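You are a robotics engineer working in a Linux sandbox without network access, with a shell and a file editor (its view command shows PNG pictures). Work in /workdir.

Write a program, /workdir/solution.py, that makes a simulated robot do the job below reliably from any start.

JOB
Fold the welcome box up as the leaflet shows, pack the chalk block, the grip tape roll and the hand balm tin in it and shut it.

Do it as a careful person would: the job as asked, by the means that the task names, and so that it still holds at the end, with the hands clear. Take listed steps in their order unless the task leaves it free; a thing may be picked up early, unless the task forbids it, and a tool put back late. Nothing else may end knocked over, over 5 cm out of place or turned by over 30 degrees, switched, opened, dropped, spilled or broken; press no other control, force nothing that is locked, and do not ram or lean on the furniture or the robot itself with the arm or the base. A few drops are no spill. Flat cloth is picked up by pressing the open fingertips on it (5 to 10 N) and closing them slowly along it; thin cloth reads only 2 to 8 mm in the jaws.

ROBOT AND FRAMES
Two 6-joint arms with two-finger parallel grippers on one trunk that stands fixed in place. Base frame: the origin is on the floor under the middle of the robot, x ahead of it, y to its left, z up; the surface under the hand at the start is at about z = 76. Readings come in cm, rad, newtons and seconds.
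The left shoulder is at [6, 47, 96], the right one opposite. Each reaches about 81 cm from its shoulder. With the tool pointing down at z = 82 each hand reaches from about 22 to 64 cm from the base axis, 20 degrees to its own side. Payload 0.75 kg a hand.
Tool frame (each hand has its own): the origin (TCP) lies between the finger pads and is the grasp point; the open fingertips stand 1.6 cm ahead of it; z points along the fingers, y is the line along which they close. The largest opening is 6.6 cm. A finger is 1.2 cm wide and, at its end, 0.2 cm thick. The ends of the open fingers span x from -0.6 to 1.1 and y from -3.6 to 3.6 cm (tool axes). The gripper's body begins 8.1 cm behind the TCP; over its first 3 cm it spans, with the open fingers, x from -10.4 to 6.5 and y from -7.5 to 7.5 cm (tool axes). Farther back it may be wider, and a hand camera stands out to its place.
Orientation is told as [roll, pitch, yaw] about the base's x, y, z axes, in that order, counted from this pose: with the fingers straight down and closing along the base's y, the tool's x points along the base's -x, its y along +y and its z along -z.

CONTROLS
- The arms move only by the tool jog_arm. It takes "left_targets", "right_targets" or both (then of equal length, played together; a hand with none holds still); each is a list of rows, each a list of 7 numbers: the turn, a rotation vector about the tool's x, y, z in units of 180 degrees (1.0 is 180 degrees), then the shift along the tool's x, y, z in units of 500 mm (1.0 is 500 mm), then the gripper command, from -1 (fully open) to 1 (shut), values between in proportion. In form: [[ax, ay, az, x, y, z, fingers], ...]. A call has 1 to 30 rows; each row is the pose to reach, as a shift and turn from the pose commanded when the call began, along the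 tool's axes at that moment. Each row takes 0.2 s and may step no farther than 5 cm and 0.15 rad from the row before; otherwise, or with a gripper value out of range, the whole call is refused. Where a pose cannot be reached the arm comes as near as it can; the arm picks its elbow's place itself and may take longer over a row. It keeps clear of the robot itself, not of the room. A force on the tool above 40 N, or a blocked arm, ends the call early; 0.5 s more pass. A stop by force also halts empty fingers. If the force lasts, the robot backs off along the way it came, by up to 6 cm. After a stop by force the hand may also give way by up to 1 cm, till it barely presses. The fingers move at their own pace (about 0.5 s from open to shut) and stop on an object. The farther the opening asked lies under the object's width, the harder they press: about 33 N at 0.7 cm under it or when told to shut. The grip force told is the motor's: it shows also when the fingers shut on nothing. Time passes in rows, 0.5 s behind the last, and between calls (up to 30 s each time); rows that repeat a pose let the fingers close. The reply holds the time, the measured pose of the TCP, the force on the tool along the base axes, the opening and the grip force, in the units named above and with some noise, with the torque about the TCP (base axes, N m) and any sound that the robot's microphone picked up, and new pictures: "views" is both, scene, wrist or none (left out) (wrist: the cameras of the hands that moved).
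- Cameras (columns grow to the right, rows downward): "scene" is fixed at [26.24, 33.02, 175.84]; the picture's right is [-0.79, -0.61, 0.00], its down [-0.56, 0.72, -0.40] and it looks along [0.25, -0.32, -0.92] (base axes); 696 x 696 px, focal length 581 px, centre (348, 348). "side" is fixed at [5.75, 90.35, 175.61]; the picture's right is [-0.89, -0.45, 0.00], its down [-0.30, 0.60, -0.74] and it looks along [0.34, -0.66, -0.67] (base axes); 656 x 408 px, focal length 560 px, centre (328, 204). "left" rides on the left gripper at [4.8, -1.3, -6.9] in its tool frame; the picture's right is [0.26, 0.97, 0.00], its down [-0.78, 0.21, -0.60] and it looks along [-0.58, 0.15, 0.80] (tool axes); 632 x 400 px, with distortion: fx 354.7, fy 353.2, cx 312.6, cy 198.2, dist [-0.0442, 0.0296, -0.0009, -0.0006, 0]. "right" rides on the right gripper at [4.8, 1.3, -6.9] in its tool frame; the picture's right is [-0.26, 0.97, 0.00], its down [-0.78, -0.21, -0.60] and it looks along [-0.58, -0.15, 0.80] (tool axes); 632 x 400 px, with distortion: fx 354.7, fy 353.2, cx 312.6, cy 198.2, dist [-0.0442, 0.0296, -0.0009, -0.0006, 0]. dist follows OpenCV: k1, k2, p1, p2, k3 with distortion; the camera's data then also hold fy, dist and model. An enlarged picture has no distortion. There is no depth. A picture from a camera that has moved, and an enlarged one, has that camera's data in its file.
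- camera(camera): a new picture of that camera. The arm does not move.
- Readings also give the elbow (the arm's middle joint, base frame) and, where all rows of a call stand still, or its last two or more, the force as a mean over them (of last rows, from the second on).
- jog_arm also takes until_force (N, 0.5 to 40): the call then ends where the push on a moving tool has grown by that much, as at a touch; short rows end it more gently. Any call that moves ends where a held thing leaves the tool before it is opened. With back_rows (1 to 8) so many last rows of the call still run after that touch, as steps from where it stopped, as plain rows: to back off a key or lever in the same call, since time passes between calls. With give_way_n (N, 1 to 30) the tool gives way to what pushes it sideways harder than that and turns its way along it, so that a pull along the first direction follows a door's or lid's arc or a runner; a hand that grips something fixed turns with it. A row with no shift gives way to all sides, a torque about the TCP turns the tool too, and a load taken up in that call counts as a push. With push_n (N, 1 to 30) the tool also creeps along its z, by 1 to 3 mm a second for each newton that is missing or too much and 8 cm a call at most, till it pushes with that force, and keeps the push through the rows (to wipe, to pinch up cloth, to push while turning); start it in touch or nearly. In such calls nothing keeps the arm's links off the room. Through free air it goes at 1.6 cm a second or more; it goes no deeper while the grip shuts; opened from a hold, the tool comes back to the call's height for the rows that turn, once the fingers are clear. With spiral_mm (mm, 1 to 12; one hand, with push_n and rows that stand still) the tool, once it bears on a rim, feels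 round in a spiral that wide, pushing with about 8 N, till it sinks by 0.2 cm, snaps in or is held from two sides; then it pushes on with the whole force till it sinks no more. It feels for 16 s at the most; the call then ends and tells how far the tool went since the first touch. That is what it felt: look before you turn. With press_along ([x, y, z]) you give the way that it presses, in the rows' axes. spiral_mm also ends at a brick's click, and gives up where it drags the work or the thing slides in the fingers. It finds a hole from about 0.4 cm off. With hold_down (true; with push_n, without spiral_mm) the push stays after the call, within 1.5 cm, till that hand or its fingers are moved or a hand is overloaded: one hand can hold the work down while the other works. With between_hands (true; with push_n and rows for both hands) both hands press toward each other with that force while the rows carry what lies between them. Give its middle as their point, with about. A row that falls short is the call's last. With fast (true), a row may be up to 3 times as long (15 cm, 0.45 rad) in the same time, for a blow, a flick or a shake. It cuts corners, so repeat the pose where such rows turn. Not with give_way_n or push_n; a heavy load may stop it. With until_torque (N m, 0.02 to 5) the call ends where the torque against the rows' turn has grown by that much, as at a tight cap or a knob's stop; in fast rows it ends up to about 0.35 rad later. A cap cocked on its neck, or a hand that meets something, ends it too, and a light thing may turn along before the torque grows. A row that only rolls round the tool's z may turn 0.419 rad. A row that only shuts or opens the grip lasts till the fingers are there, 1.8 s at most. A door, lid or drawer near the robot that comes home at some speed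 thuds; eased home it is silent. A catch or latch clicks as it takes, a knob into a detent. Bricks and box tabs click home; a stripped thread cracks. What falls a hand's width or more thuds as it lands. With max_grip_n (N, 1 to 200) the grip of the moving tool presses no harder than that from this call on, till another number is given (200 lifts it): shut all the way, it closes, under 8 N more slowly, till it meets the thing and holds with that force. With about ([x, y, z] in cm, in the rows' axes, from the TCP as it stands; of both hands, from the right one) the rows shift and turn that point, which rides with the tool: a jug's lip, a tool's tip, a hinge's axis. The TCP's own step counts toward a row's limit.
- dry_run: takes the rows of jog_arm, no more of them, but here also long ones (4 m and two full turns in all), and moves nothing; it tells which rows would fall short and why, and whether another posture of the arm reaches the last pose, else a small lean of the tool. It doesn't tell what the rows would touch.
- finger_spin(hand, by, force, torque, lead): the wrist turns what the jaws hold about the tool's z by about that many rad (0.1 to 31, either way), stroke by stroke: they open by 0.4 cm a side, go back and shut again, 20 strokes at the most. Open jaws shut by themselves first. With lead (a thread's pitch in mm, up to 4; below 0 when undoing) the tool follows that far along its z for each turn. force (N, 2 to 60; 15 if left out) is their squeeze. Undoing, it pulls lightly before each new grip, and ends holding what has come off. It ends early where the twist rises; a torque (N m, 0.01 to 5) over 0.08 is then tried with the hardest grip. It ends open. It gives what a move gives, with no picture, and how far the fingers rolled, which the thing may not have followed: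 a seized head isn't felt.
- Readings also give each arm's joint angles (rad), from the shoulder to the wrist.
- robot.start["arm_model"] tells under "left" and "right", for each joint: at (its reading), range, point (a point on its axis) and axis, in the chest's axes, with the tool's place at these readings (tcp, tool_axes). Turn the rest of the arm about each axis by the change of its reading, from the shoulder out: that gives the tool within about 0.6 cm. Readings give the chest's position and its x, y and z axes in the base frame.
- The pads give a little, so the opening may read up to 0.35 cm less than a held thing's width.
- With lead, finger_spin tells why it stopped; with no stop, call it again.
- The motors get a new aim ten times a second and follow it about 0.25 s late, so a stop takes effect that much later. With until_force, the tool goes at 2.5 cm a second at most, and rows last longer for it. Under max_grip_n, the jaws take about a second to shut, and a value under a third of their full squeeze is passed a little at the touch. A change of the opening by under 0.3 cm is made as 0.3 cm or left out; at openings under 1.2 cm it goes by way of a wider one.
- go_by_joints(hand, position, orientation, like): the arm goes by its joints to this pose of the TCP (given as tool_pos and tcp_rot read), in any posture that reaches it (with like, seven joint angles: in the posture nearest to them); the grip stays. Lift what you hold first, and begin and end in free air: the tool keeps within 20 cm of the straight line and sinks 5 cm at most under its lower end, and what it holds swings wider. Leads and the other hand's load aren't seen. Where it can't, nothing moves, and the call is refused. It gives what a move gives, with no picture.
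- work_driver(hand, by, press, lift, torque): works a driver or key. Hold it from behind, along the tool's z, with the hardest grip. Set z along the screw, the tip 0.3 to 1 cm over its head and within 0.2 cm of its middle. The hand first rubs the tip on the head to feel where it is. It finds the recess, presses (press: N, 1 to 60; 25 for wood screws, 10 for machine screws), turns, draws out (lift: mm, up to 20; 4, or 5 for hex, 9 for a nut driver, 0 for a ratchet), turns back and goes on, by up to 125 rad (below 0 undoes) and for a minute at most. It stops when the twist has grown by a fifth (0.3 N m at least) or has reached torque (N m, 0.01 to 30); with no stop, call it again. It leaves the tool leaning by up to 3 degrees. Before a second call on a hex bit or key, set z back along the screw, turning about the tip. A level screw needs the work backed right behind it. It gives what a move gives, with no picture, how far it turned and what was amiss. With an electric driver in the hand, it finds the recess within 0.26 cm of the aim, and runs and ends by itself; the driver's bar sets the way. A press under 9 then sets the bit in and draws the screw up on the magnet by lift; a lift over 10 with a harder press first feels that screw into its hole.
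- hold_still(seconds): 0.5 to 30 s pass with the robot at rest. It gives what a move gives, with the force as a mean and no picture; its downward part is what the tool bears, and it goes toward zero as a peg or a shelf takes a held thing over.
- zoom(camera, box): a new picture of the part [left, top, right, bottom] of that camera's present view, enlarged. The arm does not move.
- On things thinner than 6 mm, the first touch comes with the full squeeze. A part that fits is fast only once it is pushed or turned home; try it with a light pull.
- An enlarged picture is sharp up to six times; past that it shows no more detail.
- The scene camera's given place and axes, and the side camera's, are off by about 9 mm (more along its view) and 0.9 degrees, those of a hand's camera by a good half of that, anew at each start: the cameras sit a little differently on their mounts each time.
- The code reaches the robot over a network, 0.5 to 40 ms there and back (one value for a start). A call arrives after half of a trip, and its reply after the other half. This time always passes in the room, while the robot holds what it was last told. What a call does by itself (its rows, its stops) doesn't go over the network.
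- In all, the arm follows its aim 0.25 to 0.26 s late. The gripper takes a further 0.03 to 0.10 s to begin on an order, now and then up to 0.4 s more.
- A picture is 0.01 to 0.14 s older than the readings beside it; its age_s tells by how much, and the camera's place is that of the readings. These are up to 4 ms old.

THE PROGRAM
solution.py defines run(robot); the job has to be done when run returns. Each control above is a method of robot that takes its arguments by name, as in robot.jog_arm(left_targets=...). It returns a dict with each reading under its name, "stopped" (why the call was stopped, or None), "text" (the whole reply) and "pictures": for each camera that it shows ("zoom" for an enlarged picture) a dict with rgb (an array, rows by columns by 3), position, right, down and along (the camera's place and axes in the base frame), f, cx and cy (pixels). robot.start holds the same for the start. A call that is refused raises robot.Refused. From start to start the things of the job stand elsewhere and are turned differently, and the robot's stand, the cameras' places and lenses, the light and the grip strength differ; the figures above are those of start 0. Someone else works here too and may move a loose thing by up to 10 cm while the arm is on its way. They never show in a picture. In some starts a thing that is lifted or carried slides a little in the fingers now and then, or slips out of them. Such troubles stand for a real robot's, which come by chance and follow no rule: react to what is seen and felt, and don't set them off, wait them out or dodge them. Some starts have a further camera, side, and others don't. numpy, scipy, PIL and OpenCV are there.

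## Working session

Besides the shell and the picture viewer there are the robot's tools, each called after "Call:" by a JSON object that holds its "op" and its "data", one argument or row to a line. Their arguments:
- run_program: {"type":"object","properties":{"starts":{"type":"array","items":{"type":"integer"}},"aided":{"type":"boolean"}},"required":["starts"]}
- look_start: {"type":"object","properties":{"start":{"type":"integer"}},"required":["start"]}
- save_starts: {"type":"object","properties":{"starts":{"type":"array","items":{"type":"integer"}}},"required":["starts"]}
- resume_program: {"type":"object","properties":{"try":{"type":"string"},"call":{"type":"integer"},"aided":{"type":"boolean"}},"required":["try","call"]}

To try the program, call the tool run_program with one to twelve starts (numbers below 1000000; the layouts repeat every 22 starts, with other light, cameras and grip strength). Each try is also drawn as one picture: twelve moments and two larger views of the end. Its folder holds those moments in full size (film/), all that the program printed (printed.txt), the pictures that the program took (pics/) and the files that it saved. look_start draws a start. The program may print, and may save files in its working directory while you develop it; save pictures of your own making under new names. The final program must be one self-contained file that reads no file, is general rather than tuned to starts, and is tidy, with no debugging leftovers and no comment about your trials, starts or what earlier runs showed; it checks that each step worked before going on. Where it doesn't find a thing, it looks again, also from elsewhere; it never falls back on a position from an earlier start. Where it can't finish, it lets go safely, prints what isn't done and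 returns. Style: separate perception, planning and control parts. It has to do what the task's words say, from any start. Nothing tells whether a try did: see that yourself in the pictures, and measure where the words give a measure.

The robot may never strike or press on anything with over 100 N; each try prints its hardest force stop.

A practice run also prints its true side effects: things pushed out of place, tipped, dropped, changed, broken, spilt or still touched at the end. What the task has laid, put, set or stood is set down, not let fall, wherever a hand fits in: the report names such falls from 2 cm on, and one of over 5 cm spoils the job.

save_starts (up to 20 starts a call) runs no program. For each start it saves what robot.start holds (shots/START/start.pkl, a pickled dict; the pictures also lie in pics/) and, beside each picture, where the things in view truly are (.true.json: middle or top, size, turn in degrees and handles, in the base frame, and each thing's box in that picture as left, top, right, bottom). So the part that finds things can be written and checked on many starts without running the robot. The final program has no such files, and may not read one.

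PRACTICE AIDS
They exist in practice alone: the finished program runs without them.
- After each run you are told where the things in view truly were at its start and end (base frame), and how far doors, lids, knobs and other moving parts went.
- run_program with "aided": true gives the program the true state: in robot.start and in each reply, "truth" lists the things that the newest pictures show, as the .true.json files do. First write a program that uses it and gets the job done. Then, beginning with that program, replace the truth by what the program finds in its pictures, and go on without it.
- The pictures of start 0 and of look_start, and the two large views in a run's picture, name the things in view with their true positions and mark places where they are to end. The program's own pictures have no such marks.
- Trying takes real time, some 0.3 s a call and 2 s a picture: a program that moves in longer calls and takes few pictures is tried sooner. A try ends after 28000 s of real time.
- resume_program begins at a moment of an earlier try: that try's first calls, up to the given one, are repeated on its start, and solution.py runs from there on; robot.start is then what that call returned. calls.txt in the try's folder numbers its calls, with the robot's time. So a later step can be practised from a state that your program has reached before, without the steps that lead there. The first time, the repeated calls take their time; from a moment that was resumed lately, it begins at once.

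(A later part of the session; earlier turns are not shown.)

```bash
cd /workdir && cat a_geo.py && cat d_hand.py
```

```text
"""Fold the welcome box, pack the chalk block, the grip tape roll and the hand balm tin, and shut it."""
import contextlib
import itertools
import math

import cv2
import numpy as np
from scipy.spatial.transform import Rotation

# ----------------------------------------------------------------------------------------------
# Geometry (cm, degrees unless a name says otherwise)
# ----------------------------------------------------------------------------------------------

UP = np.array([0.0, 0.0, 1.0])
TABLE = 76.0
CARD = 0.3


class Trouble(Exception):
    """A step can't be done."""


def sind(a):
    return math.sin(math.radians(a))


def cosd(a):
    return math.cos(math.radians(a))


def atan2d(y, x):
    return math.degrees(math.atan2(y, x))


def wrap(a):
    return (a + 180) % 360 - 180


def norm(v):
    return float(np.linalg.norm(v))


def unit(v):
    return np.asarray(v, float) / norm(v)


def heading(a):
    return np.array([cosd(a), sind(a), 0.0])


def turn(vector):
    return cv2.Rodrigues(np.array(vector, float))[0]


def turn_vector(matrix):
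    return Rotation.from_matrix(matrix).as_rotvec()


def about(axis, degrees):
    return turn(np.asarray(axis, float) * math.radians(degrees))


def axes_from(z, x):
    z = unit(z)
    x = unit(np.asarray(x, float) - z * (z @ x))
    return np.column_stack([x, np.cross(z, x), z])


def within(polygon, points):
    """Which of the points lie inside the polygon."""
    a = np.asarray(polygon, float)
    b = np.roll(a, -1, 0)
    x, y = points[:, :1], points[:, 1:2]
    rise = np.where(b[:, 1] == a[:, 1], 1.0, b[:, 1] - a[:, 1])
    crossed = ((a[:, 1] > y) != (b[:, 1] > y)) & (x < a[:, 0] + (y - a[:, 1]) * (b[:, 0] - a[:, 0]) / rise)
    return crossed.sum(1) % 2 == 1


# ----------------------------------------------------------------------------------------------
# Model of the box: x to its right, y towards the lid, the origin under the middle of the base
# ----------------------------------------------------------------------------------------------

def mirrored(half):
    return half + [(-x, y) for x, y in reversed(half)]


def blank_pattern():
    """name: (parent, middle of its crease, the way outward, outline), as the blank lies flat."""
    panels = {
        'base': (None, None, None, mirrored([(8.65, -7.16), (8.65, 7.16)])),
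        'front': ('base', (0, -7.16), (0, -1), mirrored([(8.8, -7.16), (8.8, -11.47)])),
        'top': ('front', (0, -11.47), (0, -1), mirrored([(8.4, -11.47), (8.4, -12.14)])),
        'inner': ('top', (0, -12.14), (0, -1), mirrored(
            [(8.4, -12.14), (8.1, -16.22), (6.5, -16.22), (6.33, -16.52), (3.2, -16.52), (3.05, -16.22)])),
        'back': ('base', (0, 7.16), (0, 1), mirrored([(8.65, 7.16), (8.65, 11.47)])),
        'lid': ('back', (0, 11.47), (0, 1), mirrored([(8.3, 11.47), (8.3, 24.8)])),
        'flap': ('lid', (0, 24.8), (0, 1), mirrored([(7.73, 24.8), (6.58, 28.26)])),
    }
    right = {
        'side': ('base', (8.65, 0), (1, 0), [(8.65, -6.9), (12.96, -6.9), (12.96, 6.9), (8.65, 6.9)]),
        'front ear': ('side', (10.9, -6.83), (0, -1),
                      [(9.0, -6.83), (9.0, -12.39), (11.77, -12.39), (12.78, -10.4), (12.78, -6.83)]),
        'back ear': ('side', (10.9, 6.83), (0, 1),
                     [(9.0, 6.83), (9.0, 11.85), (11.8, 11.85), (12.78, 9.85), (12.78, 6.83)]),
        'wing': ('lid', (8.22, 19), (1, 0), [(8.22, 24.05), (11.73, 22.75), (11.73, 15.9), (11.02, 14.55),
                                            (10.33, 13.46), (9.66, 12.73), (8.95, 12.23), (8.22, 12.1)]),
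    }
    for side, s in (('left ', -1), ('right ', 1)):
        for name, (parent, (hx, hy), (ox, oy), outline) in right.items():
            parent = side + parent if parent == 'side' else parent
            panels[side + name] = (parent, (s * hx, hy), (s * ox, oy), [(s * x, y) for x, y in outline])
    return panels


PANELS = blank_pattern()
FLAPS = [name for name in PANELS if name != 'base']


def lineage(name):
    """The flaps whose creases carry this panel, itself included."""
    return [] if name == 'base' else lineage(PANELS[name][0]) + [name]


def carried_by(flaps):
    return [name for name in PANELS if set(flaps) & set(lineage(name))]


class Box:
    """Where the blank lies and how far each crease is bent (0 is flat, 90 is done)."""

    def __init__(self, x, y, yaw, angles=None):
        self.origin, self.yaw = np.array([x, y, TABLE]), float(yaw)
        self.axes = about(UP, yaw)
        self.angles = {**dict.fromkeys(FLAPS, 0.0), **(angles or {})}
        self._placings = {'base': (self.axes, self.origin)}

    @property
    def height(self):
        return max(self.on(name, x, y)[2] for name, panel in PANELS.items() for x, y in panel[3]) + CARD / 2

    @property
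    def closure(self):
        """How far the lid has turned: 180 is shut."""
        return self.angles['back'] + self.angles['lid']

    @property
    def doubled(self):
        """Whether the front wall stands, with the inner wall down behind it."""
        return self.angles['front'] > 80 and self.angles['top'] + self.angles['inner'] > 160

    def bent(self, angles):
        return Box(*self.origin[:2], self.yaw, {**self.angles, **angles})

    def moved(self, x, y, yaw):
        return Box(x, y, yaw, self.angles)

    def at(self, x, y, z=0.0):
        return self.origin + self.axes @ np.array([x, y, z], float)

    def placing(self, name):
        """The rotation and the shift that take a point of the flat pattern into the base frame."""
        if name not in self._placings:
            parent, crease, outward, _ = PANELS[name]
            axes, shift = self.placing(parent)
            fold = about([outward[1], -outward[0], 0], self.angles[name])
            pivot = np.array([*crease, CARD / 2])
            self._placings[name] = axes @ fold, shift + axes @ (pivot - fold @ pivot)
        return self._placings[name]

    def on(self, name, x, y, z=CARD / 2):
        axes, shift = self.placing(name)
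        return shift + axes @ np.array([x, y, z], float)

    def crease(self, name):
        """A flap's crease: its middle, its axis, and the way that the flap points when it is unbent."""
        parent, crease, outward, _ = PANELS[name]
        axes, _ = self.placing(parent)
        return self.on(parent, *crease), axes @ [outward[1], -outward[0], 0], axes @ [*outward, 0]


# ----------------------------------------------------------------------------------------------
# Model of the goods
# ----------------------------------------------------------------------------------------------

CHALK, ROLL, TIN = 'chalk block', 'grip tape roll', 'hand balm tin'
BOARD = 0.9


def circle(radius):
    return [(radius * cosd(a), radius * sind(a)) for a in range(0, 360, 15)]


class Good:
    """A thing to be packed: the place under its middle, how it is turned, and how far it has tumbled over that way."""

    SHAPES = {CHALK: (mirrored([(2.5, -2.0), (2.5, 2.0)]), 2.8), ROLL: (circle(2.25), 2.5), TIN: (circle(2.35), 2.4)}

    def __init__(self, name, x, y, z, yaw=0.0, tumble=0):
        self.name, self.place, self.yaw, self.tumble = name, np.array([x, y, z], float), yaw, tumble

    @property
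    def on_rim(self):
        return self.tumble == 90

    @property
    def round(self):
        return self.name != CHALK and not self.on_rim

    def moved(self, shift, degrees=0.0):
        return Good(self.name, *self.place + shift, self.yaw + degrees, self.tumble)

    @property
    def corners(self):
        outline, height = self.SHAPES[self.name]
        corners = np.array([(x, y, z) for z in (-height / 2, height / 2) for x, y in outline])
        corners = corners @ (about(UP, self.yaw) @ about([0, 1, 0], self.tumble)).T
        return corners - corners[:, 2].min() * UP + self.place


# ----------------------------------------------------------------------------------------------
# Model of an arm. A pose is that of the point between the fingertips, where they truly are.
# ----------------------------------------------------------------------------------------------

DOWN = np.diag([-1.0, 1.0, -1.0])
TIP = np.array([0.27, 0.0, 1.6])
OPEN = 6.6


def spin_y(a):
    c, s = math.cos(a), math.sin(a)
    return np.array([[c, 0, s], [0, 1, 0], [-s, 0, c]])


def spin_z(a):
    c, s = math.cos(a), math.sin(a)
    return np.array([[c, -s, 0], [s, c, 0], [0, 0, 1]])


def picture_pose(picture):
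    left, _, right = np.linalg.svd(np.column_stack([picture['right'], picture['down'], picture['along']]))
    return np.array(picture['position'], float), left @ right


class ArmModel:
    """Kinematics of one arm, with the errors of its joint zeros, of its foot and of its camera mount."""

    UPPER, KINK, FORE, HAND = math.hypot(30, 6), math.atan2(6, 30), 30.0, 20.0
    STIFFNESS = np.array([77.0, 130.0, 300.0, 50.0, 60.0, 40.0])  # N m / rad
    WORK = np.array([42.0, 10.0, TABLE])

    def __init__(self, hand, start):
        given = start['arm_model'][hand]
        self.hand, self.side = hand, -1 if hand == 'left' else 1
        self.shoulder = np.array([6.0, -47.0 * self.side, 96.0])
        self.range = np.delete(np.array(given['range'], float), 2, 0)
        self.error = np.zeros(18)
        tcp, axes = self.read_pose(start)
        place, view = picture_pose(start['pictures'][hand])
        self.mount = axes.T @ (place - tcp), axes.T @ view

    def read_pose(self, reply):
        axes = Rotation.from_euler('xyz', reply[self.hand + '_tcp_rot']).as_matrix() @ DOWN
        return np.array(reply[self.hand + '_tool_pos'], float), axes

    def read_joints(self, reply):
        told = np.delete(np.array(reply[self.hand + '_joint angles'], float), 2)
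        finer = self.nominal_joints(*self.read_pose(reply), near=told)
        return finer if finer is not None and np.abs(finer - told).max() < 0.01 else told

    def picture_joints(self, picture, reply):
        """The joints at the moment of a picture, which was taken at about these readings."""
        place, view = picture_pose(picture)
        axes, near = view @ self.mount[1].T, self.read_joints(reply)
        finer = self.nominal_joints(place - axes @ self.mount[0], axes, near)
        return near if finer is None else finer

    def nominal(self, q):
        swing = spin_z(self.side * q[0])
        fore = swing @ spin_y(q[1] + q[2])
        axes = fore @ spin_z(self.side * q[3]) @ spin_y(q[4]) @ spin_z(self.side * q[5])
        elbow = self.shoulder + self.UPPER * (swing @ spin_y(q[1] + self.KINK))[:, 2]
        return elbow + self.FORE * fore[:, 2] + self.HAND * axes[:, 2], axes

    def nominal_joints(self, tcp, axes, near=None):
        wrist = tcp - self.HAND * axes[:, 2] - self.shoulder
        bend = (wrist @ wrist - self.UPPER ** 2 - self.FORE ** 2) / (2 * self.UPPER * self.FORE)
        if abs(bend) > 1:
            return None
        swing, elbow = math.atan2(wrist[1], wrist[0]), math.acos(bend)
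        lift = (math.atan2(math.hypot(*wrist[:2]), wrist[2])
                - math.atan2(self.FORE * math.sin(elbow), self.UPPER + self.FORE * math.cos(elbow)))
        m = (spin_z(swing) @ spin_y(lift + elbow)).T @ axes
        q = np.array([self.side * swing, lift - self.KINK, elbow + self.KINK, self.side * math.atan2(m[1, 2], m[0, 2]),
                      math.acos(np.clip(m[2, 2], -1, 1)), self.side * math.atan2(m[2, 1], -m[2, 0])])
        return q if near is None else near + (q - near + np.pi) % (2 * np.pi) - np.pi

    def tool(self, q, error=None):
        error = self.error if error is None else error
        tcp, axes = self.nominal(q + error[:6])
        foot = turn(error[9:12])
        return foot @ (tcp - self.WORK) + self.WORK + error[6:9], foot @ axes

    def tip(self, q):
        tcp, axes = self.tool(q)
        return tcp + axes @ TIP, axes

    def camera(self, q, error):
        tcp, axes = self.tool(q, error)
        return tcp + axes @ (self.mount[0] + error[12:15]), axes @ self.mount[1] @ turn(error[15:18])

    def joints(self, tip, axes, near=None):
        """The readings at which the fingertips truly have this pose, or None."""
        foot = turn(self.error[9:12]).T
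        tcp = foot @ (tip - axes @ TIP - self.WORK - self.error[6:9]) + self.WORK
        q = self.nominal_joints(tcp, foot @ axes, None if near is None else near + self.error[:6])
        return None if q is None else q - self.error[:6]

    def margin(self, q):
        """How far the nearest joint is from its end, or the elbow from straight (rad)."""
        if q is None:
            return -1.0
        return min((q - self.range[:, 0]).min(), (self.range[:, 1] - q).min(), q[2] - self.KINK - 0.2, q[4] - 0.1)

    def slack(self, q):
        """How far each joint sags under the arm's weight, and the half width of its dead band (rad)."""
        along = self.nominal(q)[1][:, 2] @ heading(math.degrees(self.side * q[0]))
        fore = math.sin(q[1] + q[2]) + 0.35 * along
        upper = 0.55 * math.sin(q[1] + self.KINK) + 0.45 * fore
        return (np.array([0, 0.0018 - 0.0348 * upper, -0.0038 - 0.0022 * fore, 0, 0, 0]),
                np.array([0.0026, 0.0064 + 0.0175 * upper, 0.0089 - 0.0013 * fore, 0.0031, 0.0041, 0.0028]))

    def jacobian(self, q):
        """The fingertips' shift (cm) for each joint's turn (rad)."""
        def tip(joints):
            tcp, axes = self.nominal(joints)
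            return tcp + axes @ TIP
        return np.column_stack([(tip(q + step) - tip(q)) / 1e-4 for step in 1e-4 * np.eye(6)])

    def wind_up(self, q, force):
        """How far the joints' aims have to lead for the fingertips to push with this force (N)."""
        return self.jacobian(q).T @ force / 100 / self.STIFFNESS if np.any(force) else np.zeros(6)


# ----------------------------------------------------------------------------------------------
# Control: moving one arm
# ----------------------------------------------------------------------------------------------

class Hand:
    """Moves the fingertips along steps, leading each joint by its sag, its dead band and its load."""

    def __init__(self, robot, name):
        self.robot, self.name, self.reply = robot, name, robot.start
        self.model = ArmModel(name, robot.start)
        self.q = self.model.read_joints(self.reply)
        self.aim, self.band, self.force, self.opening = None, np.zeros(6), np.zeros(3), OPEN
        self.jarred, self.parked, self.clicks = False, False, 0

    @property
    def gap(self):
        return self.reply[self.name + '_grip_width']

    @property
    def squeeze(self):
        return self.reply[self.name + '_gripper_force']

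    @property
    def meant(self):
        return Step(*self.model.tip(self.q), self.opening, self.force)

    @property
    def actual(self):
        return Step(*self.model.tip(self.model.read_joints(self.reply)), self.opening)

    @property
    def lag(self):
        return self.actual.tip - self.meant.tip

    def adopt(self, aim):
        """The robot now aims at this pose, and is where its readings say."""
        self.aim, self.q, self.force = aim, self.model.read_joints(self.reply), np.zeros(3)
        sag, band = self.model.slack(self.q)
        aimed = self.model.nominal_joints(*aim, near=self.q)
        self.band = np.zeros(6) if aimed is None else np.clip((aimed - self.q - sag) / band, -1, 1)

    def place_by_joints(self, tcp, axes):
        """Goes to a pose as the readings tell it, which also settles where the robot aims."""
        orientation = Rotation.from_matrix(axes @ DOWN).as_euler('xyz')
        self.reply = self.robot.go_by_joints(hand=self.name, position=tcp.tolist(), orientation=orientation.tolist())
        self.adopt((tcp, axes))
        self.jarred = False

    def rows(self, steps, pace):
        """For each row: the pose to aim at, the opening, and the joints, dead bands and force that go with it."""
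        model, rows = self.model, []
        last, q, band, force = self.meant, self.q, self.band, self.force
        for step in steps:
            twist = turn_vector(last.axes.T @ step.axes)
            count = math.ceil(max(norm(step.tip - last.tip) / pace, norm(twist) / min(0.11, 0.02 + pace / 10),
                                  norm(step.force - last.force) / 6, 1e-3))
            opening = last.opening if step.opening is None else step.opening
            for share in np.arange(1, count + 1) / count:
                new = model.joints(last.tip + share * (step.tip - last.tip), last.axes @ turn(share * twist), q)
                if new is None:
                    raise Trouble('the %s arm cannot reach' % self.name)
                push = last.force + share * (step.force - last.force)
                sag, width = model.slack(new)
                lead = model.wind_up(new, push)
                swung = np.clip(band + (new - q + 0.1 * (lead - model.wind_up(new, force))) / 4e-4, -1, 1)
                if np.abs((swung - band) * width).max() > 0.012:
                    aim = q + model.slack(q)[0] + width * swung + model.wind_up(q, force)
                    rows.append((model.nominal(aim), rows[-1][1] if rows else self.opening, q, swung, force))
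                q, band, force = new, swung, push
                rows.append((model.nominal(q + sag + width * band + lead), opening, q, band, force))
            last = step.using(opening)
        return rows

    def follow(self, steps, pace=1.0, wait=0, **options):
        """Plays the steps, about so many cm a row, then waits so many rows; tells whether nothing stopped them."""
        rows = self.rows(steps, pace)
        rows += rows[-1:] * wait
        for first in range(0, len(rows), 30):
            batch, (tcp, axes) = rows[first:first + 30], self.aim
            targets = [[*(turn_vector(axes.T @ to_axes) / np.pi).tolist(), *((to - tcp) @ axes / 50).tolist(),
                        float(np.clip(1 - 2 * opening / OPEN, -1, 1))] for (to, to_axes), opening, *_ in batch]
            self.reply = self.robot.jog_arm(**{self.name + '_targets': targets}, views='none', **options)
            self.aim, self.opening, self.q, self.band, self.force = batch[-1]
            self.parked, self.clicks = False, self.clicks + self.reply['text'].count('click')
            if 'out of reach' in self.reply['text']:
                self.place_by_joints(*self.model.read_pose(self.reply))
                raise Trouble('the %s arm cannot reach' % self.name)
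            if self.reply['stopped']:
                self.opening = self.opening if self.squeeze > 10 else self.gap
                q = self.model.read_joints(self.reply)
                self.adopt(self.model.nominal(q + self.model.slack(q)[0] * ('held thing' in self.reply['stopped'])))
                self.jarred = True
                return False
        return True

    def settle(self, step, most=1.2):
        """Leads the last step further, by so many cm at most, until the fingertips are as low as it asks or bear on something."""
        lead = 0.0
        for _ in range(4):
            short = self.actual.tip[2] - step.tip[2]
            if short < 0.1 or lead >= most or self.reply[self.name + '_wrist_force'][2] > 17:
                return
            lead = min(lead + short, most)
            self.follow([Step(step.tip - lead * UP, step.axes, step.opening, step.force)], pace=0.4, wait=1)

    def grip(self, opening, wait=3, **options):
        return self.follow([self.meant.using(opening)], wait=wait, **options)

    def let_go(self, opening, distance=6.0):
        """Eases off, opens, and draws the fingers out along their length, even if a stop comes between."""
        here = self.actual
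        eased = here.shifted((0.2 + abs(here.axes[2, 1]) * (opening - self.gap) / 2) * UP)
        for _ in range(4):
            if self.follow([eased, eased.using(opening)], wait=1) and self.follow(
                    [self.within_reach(eased.withdrawn(distance, opening))], pace=1.5):
                return
        raise Trouble('the %s hand is stuck' % self.name)

    def within_reach(self, step):
        """The step, drawn towards the shoulder by up to 10 cm if the arm needs that."""
        for _ in range(20):
            if ease(self.model, [step]) < 0:
                step = step.shifted(-0.5 * unit((step.tip - self.model.shoulder) * [1, 1, 0]))
        return step

    def way_to(self, goal, height):
        """Steps up to a height, across with the wrist turning the way that its joints allow, and down to the goal."""
        start = self.meant.using(force=np.zeros(3))
        end = self.model.joints(goal.tip, goal.axes)
        if end is None:
            raise Trouble('the %s arm cannot reach' % self.name)
        first, last = start.tip + UP * max(height - start.tip[2], 0), goal.tip + UP * max(height - goal.tip[2], 0)
        steps = [Step(first, start.axes)]
        count = math.ceil(max(np.abs(end - self.q).max() / 0.3, norm(last - first) / 10, 1))
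        for share in np.arange(1, count + 1) / count:
            tip, axes = self.model.tip(self.q + share * (end - self.q))
            tip[2] = first[2] + share * (last[2] - first[2])
            steps.append(Step(tip, axes, goal.opening))
        return [self.within_reach(step) for step in steps] + [goal]

    def travel(self, goal, height=TABLE + 9, **options):
        height = max(height, TABLE + 24) if self.parked else height
        if self.jarred:
            self.follow(self.way_to(goal, height)[:1], pace=2.0, wait=1)
            self.place_by_joints(*self.aim)
        return self.follow(self.way_to(goal, height), pace=3.5, **options)

    def park(self):
        """Rises, and goes to the side, out of the other arm's way and out of the scene camera's."""
        if not self.parked:
            if self.aim is not None and self.actual.tip[2] < TABLE + 24:
                self.follow(self.way_to(self.meant, TABLE + 25)[:1], pace=3.0)
            self.place_by_joints(np.array([25.0, -72 * self.model.side, 106]), about(UP, -45 * self.model.side) @ DOWN)
            self.parked = True
```

```bash
cd /workdir && cat c_plan.py
```

```text
# ----------------------------------------------------------------------------------------------
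# Planning
# ----------------------------------------------------------------------------------------------

class Step:
    """A pose of the fingertips, with the opening asked for and the force that they are to push with."""

    def __init__(self, tip, axes, opening=None, force=(0.0, 0.0, 0.0)):
        self.tip, self.axes, self.opening, self.force = np.array(tip, float), axes, opening, np.array(force, float)

    def shifted(self, shift, opening=None):
        return Step(self.tip + shift, self.axes, self.opening if opening is None else opening)

    def withdrawn(self, distance, opening=None):
        return self.shifted(-distance * self.axes[:, 2], opening)

    def using(self, opening=None, force=None):
        return Step(self.tip, self.axes, self.opening if opening is None else opening,
                    self.force if force is None else force)


def ease(model, steps):
    """How far the arm stays from its limits (rad) along the steps; below 0 where it can't follow them."""
    least, q = np.inf, None
    for step in steps:
        q = model.joints(step.tip, step.axes, q)
        least = min(least, model.margin(q))
        if least < 0:
            break
    return least


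def steps_in(plan):
    if isinstance(plan, Step):
        return [plan]
    return [step for part in (plan.values() if isinstance(plan, dict) else plan) for step in steps_in(part)]


def easiest(model, choices, steps_of=steps_in, enough=0.3):
    """The first of the choices whose steps leave the arm enough room, or else the one that leaves the most."""
    merits = [min(ease(model, steps_of(choice)), enough) for choice in choices]
    if max(merits, default=-1) < 0:
        raise Trouble('the %s arm cannot reach' % model.hand)
    return choices[int(np.argmax(merits))]


def view_from(model, target, twist, distance, lean=0.0, roll=0.0, lowest=TABLE + 9):
    """A pose from which the hand's camera sees the target past its fingers; twist 0 looks away from the shoulder."""
    outward = unit((target - model.shoulder) * [1, 1, 0])
    axes = about(UP, atan2d(outward[1], outward[0]) + twist) @ about([1, 0, 0], roll) @ about([0, 1, 0], lean) @ DOWN
    sight = axes @ model.mount[1] @ unit([0.0, -0.15, 1.0])
    tip = target - distance * sight + axes @ (TIP - model.mount[0])
    if tip[0] < 26:
        return None
    tip = np.maximum(tip, [30, -np.inf, max(lowest, TABLE + 9)])
    for _ in range(40):
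        if ease(model, [Step(tip, axes)]) > 0.1:
            return Step(tip, axes, OPEN)
        tip = tip - unit((tip - model.shoulder) * [1, 1, 0])
    return None


def slide_route(clutter, box, goal, shoulder):
    """Places of the box on a way to about the goal, on which it keeps off the clutter as well as it can."""
    def apart(point):
        return np.square(TableMap.PLACES - point[:2]).sum(2)

    yaws = box.yaw + wrap(goal.yaw - box.yaw) * np.clip(np.linspace(-0.2, 1.1, 16), 0, 1)
    costs, too_far = [1e4 * apart(box.origin)], 20 * np.maximum(np.sqrt(apart(shoulder)) - 53, 0) ** 2
    for yaw in yaws:
        shape = cv2.blur(TableMap.stamp(box.moved(0, 0, yaw)).astype('f4'), (7, 7))
        reached = costs[-1]
        for axis in (0, 1):
            reached = np.min([np.roll(reached, step, axis) + 0.5 * step ** 2 for step in range(-8, 9)], 0)
        costs.append(reached + too_far + 0.5 * cv2.filter2D(clutter, -1, shape, borderType=cv2.BORDER_REPLICATE))
    route, pull = [goal], 40.0
    for cost, yaw in zip(costs[::-1], yaws[::-1]):
        cell = np.unravel_index((cost + pull * apart(route[-1].origin)).argmin(), cost.shape)
        route.append(box.moved(*TableMap.PLACES[cell], yaw))
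        pull = 0.5 / TableMap.CELL ** 2
    return route[:0:-1]


class Jaws:
    """Poses of jaws that close across a crease; the hand faces either way along it and may lean that way."""

    def __init__(self, box, name, facing, lean=0.0, along=0.0):
        pivot, self.axis, self.out = box.crease(name)
        self.pivot, self.rise = pivot + along * self.axis, np.cross(self.axis, self.out)
        self.name, self.facing, self.lean = name, facing, lean

    def towards(self, angle):
        """The way that the flap points when it is bent by this angle."""
        return self.out * cosd(angle) + self.rise * sind(angle)

    def middle(self, out, up, angle, opening, force=(0, 0, 0)):
        """The jaws, parallel to a flap at this angle, with the middle between the tips here."""
        tip = self.pivot + out * self.out + up * self.rise + 0.57 * abs(sind(self.lean)) * self.towards(angle)
        axes = axes_from(-self.towards(angle), self.facing * self.axis) @ about([0, 1, 0], self.lean)
        return Step(tip, axes, opening, force)

    def inner(self, out, up, angle, gap, opening=None, force=(0, 0, 0)):
        """The same with the inner fingertip here and the outer one a gap away."""
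        step = self.middle(out, up, angle, gap if opening is None else opening, force)
        step.tip += gap / 2 * self.towards(angle - 90)
        return step


LEVEL = 90 - atan2d(CARD, OPEN)
STEEPEST = 43.0
LIGHTEST, LIGHT, FIRM, HARD = 8.0, 11.0, 15.0, 22.0


class Flap:
    """A flap seen along its crease."""

    def __init__(self, name, width):
        self.name, self.width = name, width

    def point(self, angle, radius=None, outside=0.0):
        """How far out from the crease and up a point of the flap is: its edge, unless a radius is given."""
        along = heading(angle)[:2]
        return (self.width if radius is None else radius) * along + outside * np.array([along[1], -along[0]])


SHAPES = {name: Flap(name, width) for name, width in (
    ('left side', 4.31), ('right side', 4.31), ('left wing', 3.51), ('right wing', 3.51), ('flap', 3.46), ('top', 4.75),
    ('front', 4.46), ('lid', 13.33))}


def firmness(jaws, shoulder, pinching):
    """How hard the inner tip presses (N): less where the arm stretches out in the stroke, since its friction then
    adds to the force at which the robot stops, and more for a pinch in which the arm draws in; but not at the wall's
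    top, where a hard pinch would buckle the crease next to it."""
    drawing_in = jaws.out @ unit((jaws.pivot - shoulder) * [1, 1, 0])
    most = HARD if pinching and jaws.name != 'top' else FIRM
    return float(np.interp(drawing_in, (-0.5, 0.5, 0.9), (LIGHT, FIRM, most)))


def pinch(jaws, flap, start, overhang=0.0, firm=FIRM, dip=0.0):
    """The jaws squeeze a flat flap between its edge and the card behind the crease, and roll over the inner tip;
    the outer tip may dip by some degrees. Returns the steps down to the card, and those of the stroke by the flap's angle."""
    out, deep = flap.point(start)
    behind, low, level = OPEN - 0.15 - out - overhang, CARD / 2, LEVEL - dip
    push, inner, stroke = -firm * (UP + 0.25 * jaws.out), -behind - 0.45, {}
    for angle in np.arange(start, 58, 3.0):
        out, up = flap.point(angle) + (behind, 0)
        gap = math.sqrt(out ** 2 + up ** 2 - deep ** 2)
        roll = atan2d(up, out) - atan2d(deep, gap)
        stroke[angle] = jaws.inner(inner - 0.01 * (angle - start), low + 0.2 * sind(roll), level + 0.3 + roll, gap, force=push)
    return [jaws.inner(inner + 0.8, low + 1.5, level - 1.5, OPEN), jaws.inner(inner + 0.7, low + 0.2, level - 1.5, OPEN),
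            jaws.inner(inner, low + 0.17, level - 1.5, OPEN), jaws.inner(inner, low, level - 0.5, OPEN, force=push / 2),
            jaws.inner(inner, low, level, OPEN, force=push)], stroke


def sweep(jaws, flap, start, top, firm=FIRM):
    """The inner tip stays on the card behind the crease while the outer finger bends a raised flap on.
    Returns the steps down to the card, and the steps of the stroke by the flap's angle."""
    def face(angle, radius=None):
        return flap.point(angle, radius, CARD / 2) - (0, CARD / 2)

    def rolled(angle, deep):
        """The roll at which the outer tip reaches so far past the flap's edge."""
        out, up = face(angle) + (anchor, 0)
        on_edge = atan2d(up, out) - math.degrees(math.asin(min(deep / math.hypot(out, up), 1)))
        if on_edge + 90 < angle or math.hypot(out, up) < deep:
            return atan2d(up - deep * sind(angle), out - deep * cosd(angle))
        return on_edge

    out, up = face(start)
    deep, stroke = min(0.62 * flap.width, up), {}
    anchor = min(math.sqrt((OPEN - 0.45) ** 2 + deep ** 2 - up ** 2) - out, flap.width + 0.3)
    for angle in np.linspace(start, min(top, 146), math.ceil((min(top, 146) - start) / 4) + 1):
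        out, up = face(angle) + (anchor, 0)
        rolling = rolled(angle, deep)
        roll = min(max(rolling, min(angle - 68, rolled(angle, 0.42 * flap.width))), STEEPEST)
        gap = room = out * cosd(roll) + up * sind(roll)
        if roll + 90 < angle:
            gap = (out * sind(angle) - up * cosd(angle)) / sind(angle - roll)
        if gap < 1.3 or room < 0.25 or (rolling > STEEPEST and angle - roll < 62):
            break
        wedged = np.clip((70 - angle + roll) / 30, 0, 1)
        press = firm * (0.8 + 0.2 * wedged)
        stroke[angle] = jaws.inner(-anchor, CARD / 2 + 0.2 * sind(roll), 90 + roll, gap, gap - 0.5 * wedged, -press * UP)
        if len(stroke) == 1:
            down = jaws.inner(-anchor, CARD / 2, 90 + roll, OPEN, force=-press * UP)
        reached, outer = angle, gap * heading(roll)[:2] - (anchor, 0)
    if 137 < reached < top - 2:
        radius = min((outer - face(reached, 0)) @ heading(reached)[:2], flap.width - 0.8)
        for angle in np.linspace(reached, top, math.ceil((top - reached) / 3) + 1)[1:]:
            share = min((angle - reached) / 15, 1)
            inner = np.array([-anchor - share * (flap.width + 1.2 - anchor), 0.1 + 0.6 * share])
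            across = face(angle, radius) - inner
            stroke[angle] = jaws.inner(inner[0], inner[1] + CARD / 2, 90 + atan2d(across[1], across[0]), norm(across),
                                       force=-min(20 / radius, firm) * UP)
    return [down.withdrawn(5.5), down.shifted(0.3 * UP), down], stroke


def stances(box, names, leans=(0, -12, 12, -24, 24)):
    return [Jaws(box, name, facing, lean) for lean in leans for name in names for facing in (1, -1)]


def sweeping(jaws):
    return sweep(jaws, SHAPES[jaws.name], 26, 138)[1].values()


def easiest_stance(model, box, names, pinching=False):
    """The jaws for one of these flaps. For a pinch they lean little, or the outer tip would meet the edge with a corner only."""
    if pinching:
        return easiest(model, stances(box, names, (0, 8, -8, 12, -12)),
                       lambda jaws: pinch(jaws, SHAPES[jaws.name], 0)[1].values(), 0.12)
    return easiest(model, stances(box, names), sweeping)


def holding_up(jaws, start):
    """The inner tip stays on the base, leaning back out of the inner wall's way, while the outer finger stands the
    front wall up. Returns the steps down to the card, and those of the stroke."""
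    def corner(angle):
        return SHAPES['front'].point(angle, None, CARD / 2) - (0, CARD / 2)

    anchor, steps = OPEN - 0.3 - corner(start)[0], []
    for angle, roll in np.linspace((start, 0), (86, 40), 12):
        gap = (corner(angle) + (anchor, 0)) @ heading(roll)[:2]
        steps.append(jaws.inner(-anchor, CARD / 2 + 0.2 * sind(roll), 90 + roll, gap, gap - 0.3 * (roll < 20), -LIGHT * UP))
    down = jaws.inner(-anchor, CARD / 2 + 0.1, 92, OPEN)
    return [down.shifted(5.5 * UP), down.shifted(0.3 * UP), down.using(force=-LIGHT * UP)], steps


def from_the_front(box, tilt, lean):
    """The right hand's axes when it points into the box over the front wall, closing along that wall."""
    return box.axes @ about([1, 0, 0], tilt) @ about([0, 1, 0], -lean) @ about(UP, 90) @ DOWN


def prodding(point, push, axes, force=0.0):
    """The shut fingertips touch a point of a surface, with whichever corner leads in the way of the push."""
    return Step(point - push * (np.abs(push @ axes)[:2] @ (0.58, 0.2)), axes, 0, force * push)


def rolled_wall(box, angle, front=90):
    """The box with its front wall upright and the inner wall turned so far over."""
    return box.bent({'front': front, 'top': min(angle, 90), 'inner': max(angle - 90, 0)})


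def pressing_over(box, tilt, lean):
    """Shut fingertips press the inner wall down near its edge: level, which lets the ears slip back under it, and
    on over them."""
    axes, steps = from_the_front(box, tilt, lean), []
    for angle, force in ((62, 0), (80, 1), (94, 1.5), (84, 0), (94, 1.5), (84, 0), (94, 1.5), (107, 4)):
        wall = rolled_wall(box, angle, 85)
        steps.append(prodding(wall.on('inner', -5.0, -15.75, 0), wall.placing('inner')[0][:, 2], axes, force))
    return steps


def squeezing(box, jaws):
    """The inner fingertip takes the inner wall on down while the outer finger closes in on the front wall.
    Returns the steps down to the wall, and those of the stroke."""
    steps = []
    for angle, place, clear, force in ((110, 15.35, 0.5, 0), (118, 15.35, 0.3, 2), (127, 15.35, 0.2, 3), (136, 15.35, 0.15, 3),
                                       (145, 15.5, 0.1, 3), (147, 16.2, 0.1, 3)):
        tip = rolled_wall(box, angle, 88).on('inner', 0, -place, 0) - jaws.pivot
        steps.append(jaws.inner(tip @ jaws.out, tip[2], 90, 0.25 + clear - tip @ jaws.out, force=-force * UP))
    steps.append(jaws.inner(tip @ jaws.out, 0.25, 90, steps[-1].opening))
    wide = steps[0].shifted(0.65 * jaws.out, steps[0].opening + 1.3)
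    return [wide.shifted(4 * UP), wide.shifted(0.2 * UP), steps[0].shifted(0.2 * UP)], steps


def dragging(route, shoulder):
    """Shut fingertips press on the base and draw the blank along the route. Returns the steps down, and those along."""
    axes = about(UP, atan2d(*(route[0].origin - shoulder)[1::-1])) @ about([0, 1, 0], -20) @ DOWN
    along = [prodding(box.at(0, 0, CARD), -UP, axes, LIGHT) for box in route]
    return [along[0].shifted(3 * UP), along[0].shifted(0.3 * UP)], along


def towing(route, name, facing):
    """The jaws shut on an upright wall and take the box along the route."""
    held = [Jaws(box, name, facing).middle(0, 1.2, 90, 0) for box in route]
    out = SHAPES[name].point(route[0].angles[name])[0]
    around = Jaws(route[0], name, facing).middle(out / 2, 1.4, 90, min(out + 2.4, 5.4))
    return [around.shifted(5 * UP), around], held


def ear_sweep(box, name, facing, start, top):
    """One tip stays on the base beside the side wall while the other finger carries an ear round towards it.
    Returns the steps down to the card, and the steps of the stroke by the ear's angle."""
    pivot, axis, out = box.crease(name)
    hinge = pivot + 1.9 * axis * np.sign(axis[2])
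    inward = unit(np.cross(axis, out) * [1, 1, 0])
    anchor, lean, half_width = np.array([-4.2, 2.1]), 6.0, 1.2

    def pose(finger, force):
        way = unit(finger - anchor)
        across, gap = way[0] * out + way[1] * inward, norm(finger - anchor) + 4.1 * sind(lean)
        closing = across * cosd(lean) + UP * sind(lean)
        tip = (hinge + anchor[0] * out + anchor[1] * inward) * [1, 1, 0] + (TABLE + CARD) * UP + gap / 2 * closing
        return Step(tip, axes_from(across * sind(lean) - UP * cosd(lean), facing * np.cross(UP, across)), gap, force)

    def finger_at(angle, clear):
        along, normal = np.array([cosd(angle), sind(angle)]), np.array([sind(angle), -cosd(angle)])
        for radius in np.arange(3.4, 0.5, -0.05):
            finger = radius * along
            for _ in range(3):
                finger = radius * along + (CARD / 2 + clear + half_width * abs(unit(finger - anchor) @ along)) * normal
            if norm(finger - anchor) < OPEN - 0.45:
                break
        return finger

    down = pose(finger_at(start, 0.6), (0, 0, 0))
    stroke = {angle: pose(finger_at(angle, 0), -LIGHT * UP) for angle in np.linspace(start, top, math.ceil((top - start) / 5) + 1)}
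    stroke = {angle: step for angle, step in stroke.items() if step.opening > 1.3}
    return [down.withdrawn(5.5), down.shifted(0.3 * UP), down.using(force=-LIGHT * UP)], stroke


def pinning(box, tilt, inward=0.0):
    """Both fingertips press on the top of the front wall, one further in than the other, so that one at least is on it.
    Returns the steps above the wall, on it, and pressing."""
    axes = about(UP, -20) @ from_the_front(box, tilt, 0)
    on = Step(box.at(4.5, -6.85 + inward, 4.4) - 0.58 * axes[:, 0], axes, 1.7)
    return [on.shifted(0.7 * UP), on, on.using(force=-12 * UP)]


def lifting(box, facing, lean):
    """The jaws shut on the tuck flap and carry it up and forward: the back wall stands up, then the lid's crease is
    bent. Returns the steps to the flap, those up to the upright wall, and those on to where it is let go."""
    def holding(back, lid, opening=0):
        angle = box.angles['flap'] - 0.14 * max(back + lid - box.closure, 0)
        jaws = Jaws(box.bent({'back': back, 'lid': lid}), 'flap', facing, facing * lean, -4.0)
        return jaws.middle(*SHAPES['flap'].point(angle, 1.0), angle, opening)

    def path(*corners):
        return [holding(*angles) for a, b in zip(corners, corners[1:]) for angles in np.linspace(a, b, 9)]

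    start = box.angles['back'], box.angles['lid']
    around, upright = holding(*start, 2.2), (108 - max(start[1], 18), max(start[1], 18))
    return [around.withdrawn(5), around], path(start, upright), path(upright, (42, 65), (48, 32))


def cupping(box, facing, lean):
    """One tip wipes the lid over and down while the other comes to stand behind the back wall.
    Returns the steps to the lid, and those of the stroke."""
    jaws, gap, behind = Jaws(box, 'back', facing, facing * lean), 6.2, np.array([0.25, 2.95])

    def face(back, lid, radius):
        return 4.31 * heading(back)[:2] + SHAPES['lid'].point(back + lid, radius, CARD / 2)

    back, lid = box.angles['back'], box.angles['lid']
    slope = np.clip(back + lid - 30, 32, 48)
    off_table = (gap * cosd(slope) + 1.2 - face(back, lid, 0)[1]) / sind(np.clip(back + lid, 30, 90))
    near = jaws.inner(*face(back, lid, max(off_table, 4.3)) + 0.8 * heading(back + lid - 90)[:2], slope, gap)
    stroke = [jaws.inner(*face(90, 30, 3.9), 50, gap), jaws.inner(*face(90, 46, 4.4), 52, gap, force=-1.5 * UP)]
    for lid, force in ((62, 2.5), (70, 3.2), (75, 3.5), (79, 3.5), (82, 4.5), (85, 3.5)):
        tip = min((face(90, lid, radius) for radius in np.arange(4, 7, 0.05)), key=lambda at: abs(norm(at - behind) - gap))
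        stroke.append(jaws.inner(*tip, atan2d(*((behind - tip) * (1, -1))), gap, force=-force * UP))
    return [near.withdrawn(5), near], stroke


def lowered(box, lag):
    """The box with its lid as far down as the third step of the cupping holds it, if the fingertips lag by so much,
    unless it stands lower by itself."""
    outer = -box.bent({'back': 90, 'lid': 62}).placing('lid')[0][:, 2]
    return box.bent({'back': 90, 'lid': max(62 - math.degrees(lag @ outer / 5.5), box.closure - 90)})


def touching(box, tilt, y, z, force=0.0, downward=False):
    """Both fingertips, side by side and pointing in over the front wall, push inwards or downwards at this place."""
    axes = from_the_front(box, tilt, 0)
    corner, way = (-0.58, -UP) if downward else (0.58, box.axes[:, 1])
    return Step(box.at(0, y, z) + corner * axes[:, 0], axes, 4.0, force * way)


def tucking(box, tilt, lever):
    """The fingertips push the tuck flap in, about a lever's length from its crease; go down with it behind the front
    wall; and press the lid home. Returns the steps of these three."""
    _, y, z = (box.crease('flap')[0] - box.origin) @ box.axes
    out = y - lever - 0.15
    tuck = [(out, 14, 0), (out, max(z - 1.0, 5.5), 0), (out + 0.5, np.clip(z - 1.7, 5.5, 8.5), 1.5)]
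    guide = [(min(deep, y + 0.55), max(min(crease, z) - lever, 5.2), force)
             for deep, crease, force in ((-4.9, 9.25, 4), (-5.0, 8.4, 3), (-5.15, 7.6, 3), (-5.2, 0, 3))]
    tuck.append(guide.pop(0))
    press = (-4.6, 8.5, 0, True), (-4.6, 6.2, 0, True), (-4.6, 4.6, 1.5, True)
    return [[touching(box, tilt, *point) for point in part] for part in (tuck, guide, press)]


def gripping(place, facing, tilt):
    """The jaws, closing level and tilted to point that way, round a good whose underside is at this place."""
    axes = about(UP, facing) @ about([0, 1, 0], -tilt) @ DOWN
    return Step(place + 0.75 * UP + 0.6 * sind(tilt) * heading(facing), axes, 0)


def carrying(start, place, facing, height, grip_facing, tilt, opening):
    """The steps from which a good is looked at, at which it is taken, to which it is carried, and at which it is laid."""
    held, laid = gripping(start, grip_facing, tilt), gripping(place, facing, tilt)
    return (held.withdrawn(8, opening).shifted(3 * held.axes[:, 0]), held, laid.shifted((TABLE + height - place[2]) * UP),
            laid.using(force=-2 * UP))


def toppling(good, facing, start, end):
    """The jaws take a good that stands on its rim and turn it from one tilt to another, so that it comes to lie flat.
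    Returns the steps to the good, and those of the turn."""
    def holding(tilt, lift):
        axes = gripping(good.place, facing, tilt).axes
        return Step(good.corners.mean(0) + lift * UP + 0.7 * axes[:, 2], axes, 0)

    around = holding(start, 0).using(OPEN)
    return [around.withdrawn(7), around], [holding(start, 0.7), holding(end, 0.7), holding(end, 0)]


def room_at(points, goods, box):
    """How far each point on the table is from the nearest of the goods and from the box's walls."""
    local = np.abs((points - box.origin[:2]) @ box.axes[:2, :2]) - (8.65, 6.9)
    room = np.where(local.max(-1) < 0, -local.max(-1), np.linalg.norm(np.maximum(local, 0), axis=-1)) - 0.4
    for good in goods:
        room = np.minimum(room, np.linalg.norm(points - good.place[:2], axis=-1) - (2.9 if good.name == CHALK else 2.35))
    return room


def grasps(model, good, others, box, tilts):
    """The ways to take a good, each a facing, a tilt and an opening; those that leave the fingers room come first."""
    boxed = over_box(box, good)
    outward, most = (box.yaw, 45) if boxed else (atan2d(*(good.place - model.shoulder)[1::-1]), 135)
    if good.name == CHALK:
        sides = sorted(((wrap(good.yaw + 90 * k - outward), 4.0 + k % 2) for k in range(4)),
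                       key=lambda side: abs(side[0]) + 30 * side[1])
    else:
        sides = [(twist, 4.7) for twist in (0, 30, -30, 60, -60, 90, -90)]
    ways = []
    for facing, width in [(outward + twist, width) for twist, width in sides if abs(twist) <= most]:
        opening = min(width + (1.4 if boxed else 2.5), OPEN)
        fingers = good.place[:2] + np.outer((-1, 1), heading(facing + 90)[:2]) * (opening / 2 + 0.5)
        ways += [(min(room_at(fingers, others, box).min(), 1.0), (facing, tilt, opening)) for tilt in tilts]
    return [way for room, way in ways if room > max(ways)[0] - 0.3]


def over_box(box, good):
    return bool((np.abs((good.place - box.origin) @ box.axes)[:2] < (8.65, 7.16)).all())


def packed(box, good):
    """Whether a good lies flat, and so far inside the box that the lid's wings and flap pass it."""
    return not good.on_rim and bool((np.abs((good.corners - box.at(0, 0.7)) @ box.axes)[:, :2].max(0) < (7.6, 5.6)).all())


def slot_for(box, name, others):
    """The place on the box's floor nearest to the good's own at which it keeps clear of the others."""
    own = {CHALK: (0.0, 2.9), ROLL: (4.6, -1.3), TIN: (-4.6, -1.3)}[name]
    spots = np.array([(x, y) for x in np.linspace(-4.6, 4.6, 47) for y in np.arange(-1.3, 3.2, 0.2) if y < 1.2 or abs(x) < 1.3])
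    places = np.array([box.at(x, y, CARD) for x, y in spots])
    cost = np.linalg.norm(spots - own, axis=1)
    for good in others:
        outline = cv2.convexHull(good.corners[:, :2].astype('f4'))
        cost += [20 * max(3.15 + cv2.pointPolygonTest(outline, place[:2].tolist(), True), 0) ** 2 for place in places]
    return places[cost.argmin()]


def handover_place(clutter, box, taken, shoulders):
    """A bare spot of the table, away from the box and from these goods, that both arms reach."""
    places = TableMap.PLACES
    far = np.max([np.linalg.norm(places - shoulder[:2], axis=2) for shoulder in shoulders], 0)
    behind = (places - box.origin[:2]) @ box.axes[:2, 1] > -7
    cost = (far + 40 * cv2.filter2D(clutter, -1, ring(0, 5)) + 5 * np.maximum(6.5 - room_at(places, taken, box), 0)
            + 5 * np.maximum(33 - places[..., 0], 0) + 50 * behind)
    return np.append(places[np.unravel_index(cost.argmin(), cost.shape)], TABLE)
```

```bash
cd /workdir && ls runs/100_start119 runs/100_start119/pics | head -120; cat runs/100_start119/printed.txt; cat sheet.py; cat mk.py
```

```text
runs/100_start119:
calls.txt
film
film.png
pics
printed.txt
solution.py

runs/100_start119/pics:
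000_left.json
000_left.png
000_right.json
000_right.png
000_scene.json
000_scene.png
000_side.json
000_side.png
003_scene.json
003_scene.png
006_left.json
006_left.png
008_left.json
008_left.png
012_left.json
012_left.png
015_left.json
015_left.png
017_left.json
017_left.png
021_left.json
021_left.png
024_left.json
024_left.png
032_left.json
032_left.png
045_left.json
045_left.png
060_left.json
060_left.png
070_left.json
070_left.png
086_left.json
086_left.png
095_left.json
095_left.png
106_left.json
106_left.png
109_left.json
109_left.png
121_left.json
121_left.png
136_left.json
136_left.png
148_left.json
148_left.png
151_scene.json
151_scene.png
154_left.json
154_left.png
159_left.json
159_left.png
161_left.json
161_left.png
164_left.json
164_left.png
167_scene.json
167_scene.png
170_left.json
170_left.png
172_left.json
172_left.png
174_left.json
174_left.png
178_left.json
178_left.png
182_left.json
182_left.png
184_left.json
184_left.png
188_left.json
188_left.png
191_scene.json
191_scene.png
194_left.json
194_left.png
196_left.json
196_left.png
198_left.json
198_left.png
202_left.json
202_left.png
Stopped, as the box is not made out. Not done: folding in the ears; folding up the front wall; rolling the inner wall over; creasing the lid's wings and flap; folding up the back wall; packing the goods; shutting the box.
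import glob, cv2, numpy as np, os, sys
d=sys.argv[1]; lo=int(sys.argv[2]) if len(sys.argv)>2 else 0; hi=int(sys.argv[3]) if len(sys.argv)>3 else 9999; w=int(sys.argv[4]) if len(sys.argv)>4 else 200
ps=[p for p in sorted(glob.glob('runs/%s/pics/*.png'%d), key=lambda p:int(os.path.basename(p).split('_')[0])) if lo<=int(os.path.basename(p).split('_')[0])<=hi]
T=[]
for p in ps:
    im=cv2.resize(cv2.imread(p),(w,w*400//632), interpolation=cv2.INTER_AREA); im=np.clip(im*1.3,0,255).astype('u1')
    cv2.putText(im,os.path.basename(p)[:5],(2,12),0,0.45,(0,255,255),1); T.append(im)
n=1600//w
while len(T)%n: T.append(np.zeros_like(T[0]))
cv2.imwrite('v/m.png',np.vstack([np.hstack(T[i:i+n]) for i in range(0,len(T),n)])); print(len(ps))
import sys, base64, zlib, re
parts = ['a_geo.py', 'b_see.py', 'c_plan.py', 'd_hand.py', 'e_job.py']
s = '\n'.join(open(p).read() for p in parts)
if sys.argv[1:] != ['final']:
    s += open('dev.py').read() + '\n\n' + open('e.py').read()
    if len(sys.argv) > 2:
        s += '\nRESUME_AT = %s\nRESUME = %r\n' % (sys.argv[-1], base64.b64encode(zlib.compress(open('%s/s%03d.pkl' % (sys.argv[1], int(sys.argv[2])), 'rb').read())).decode())
else:
    s = s.replace("\n    def note(self, what, camera='left'):\n        pass\n", '')
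    s = re.sub(r'; self\.note\(.*\)$', '', s, flags=re.M)
    s = re.sub(r'^ *self\.note\(.*\)\n', '', s, flags=re.M)
    s = re.sub(r'^ *self\.drawing = .*\n', '', s, flags=re.M)
    assert 'note(' not in s and 'self.drawing' not in s
open('solution.py', 'w').write(s); compile(s, 'solution.py', 'exec')
```

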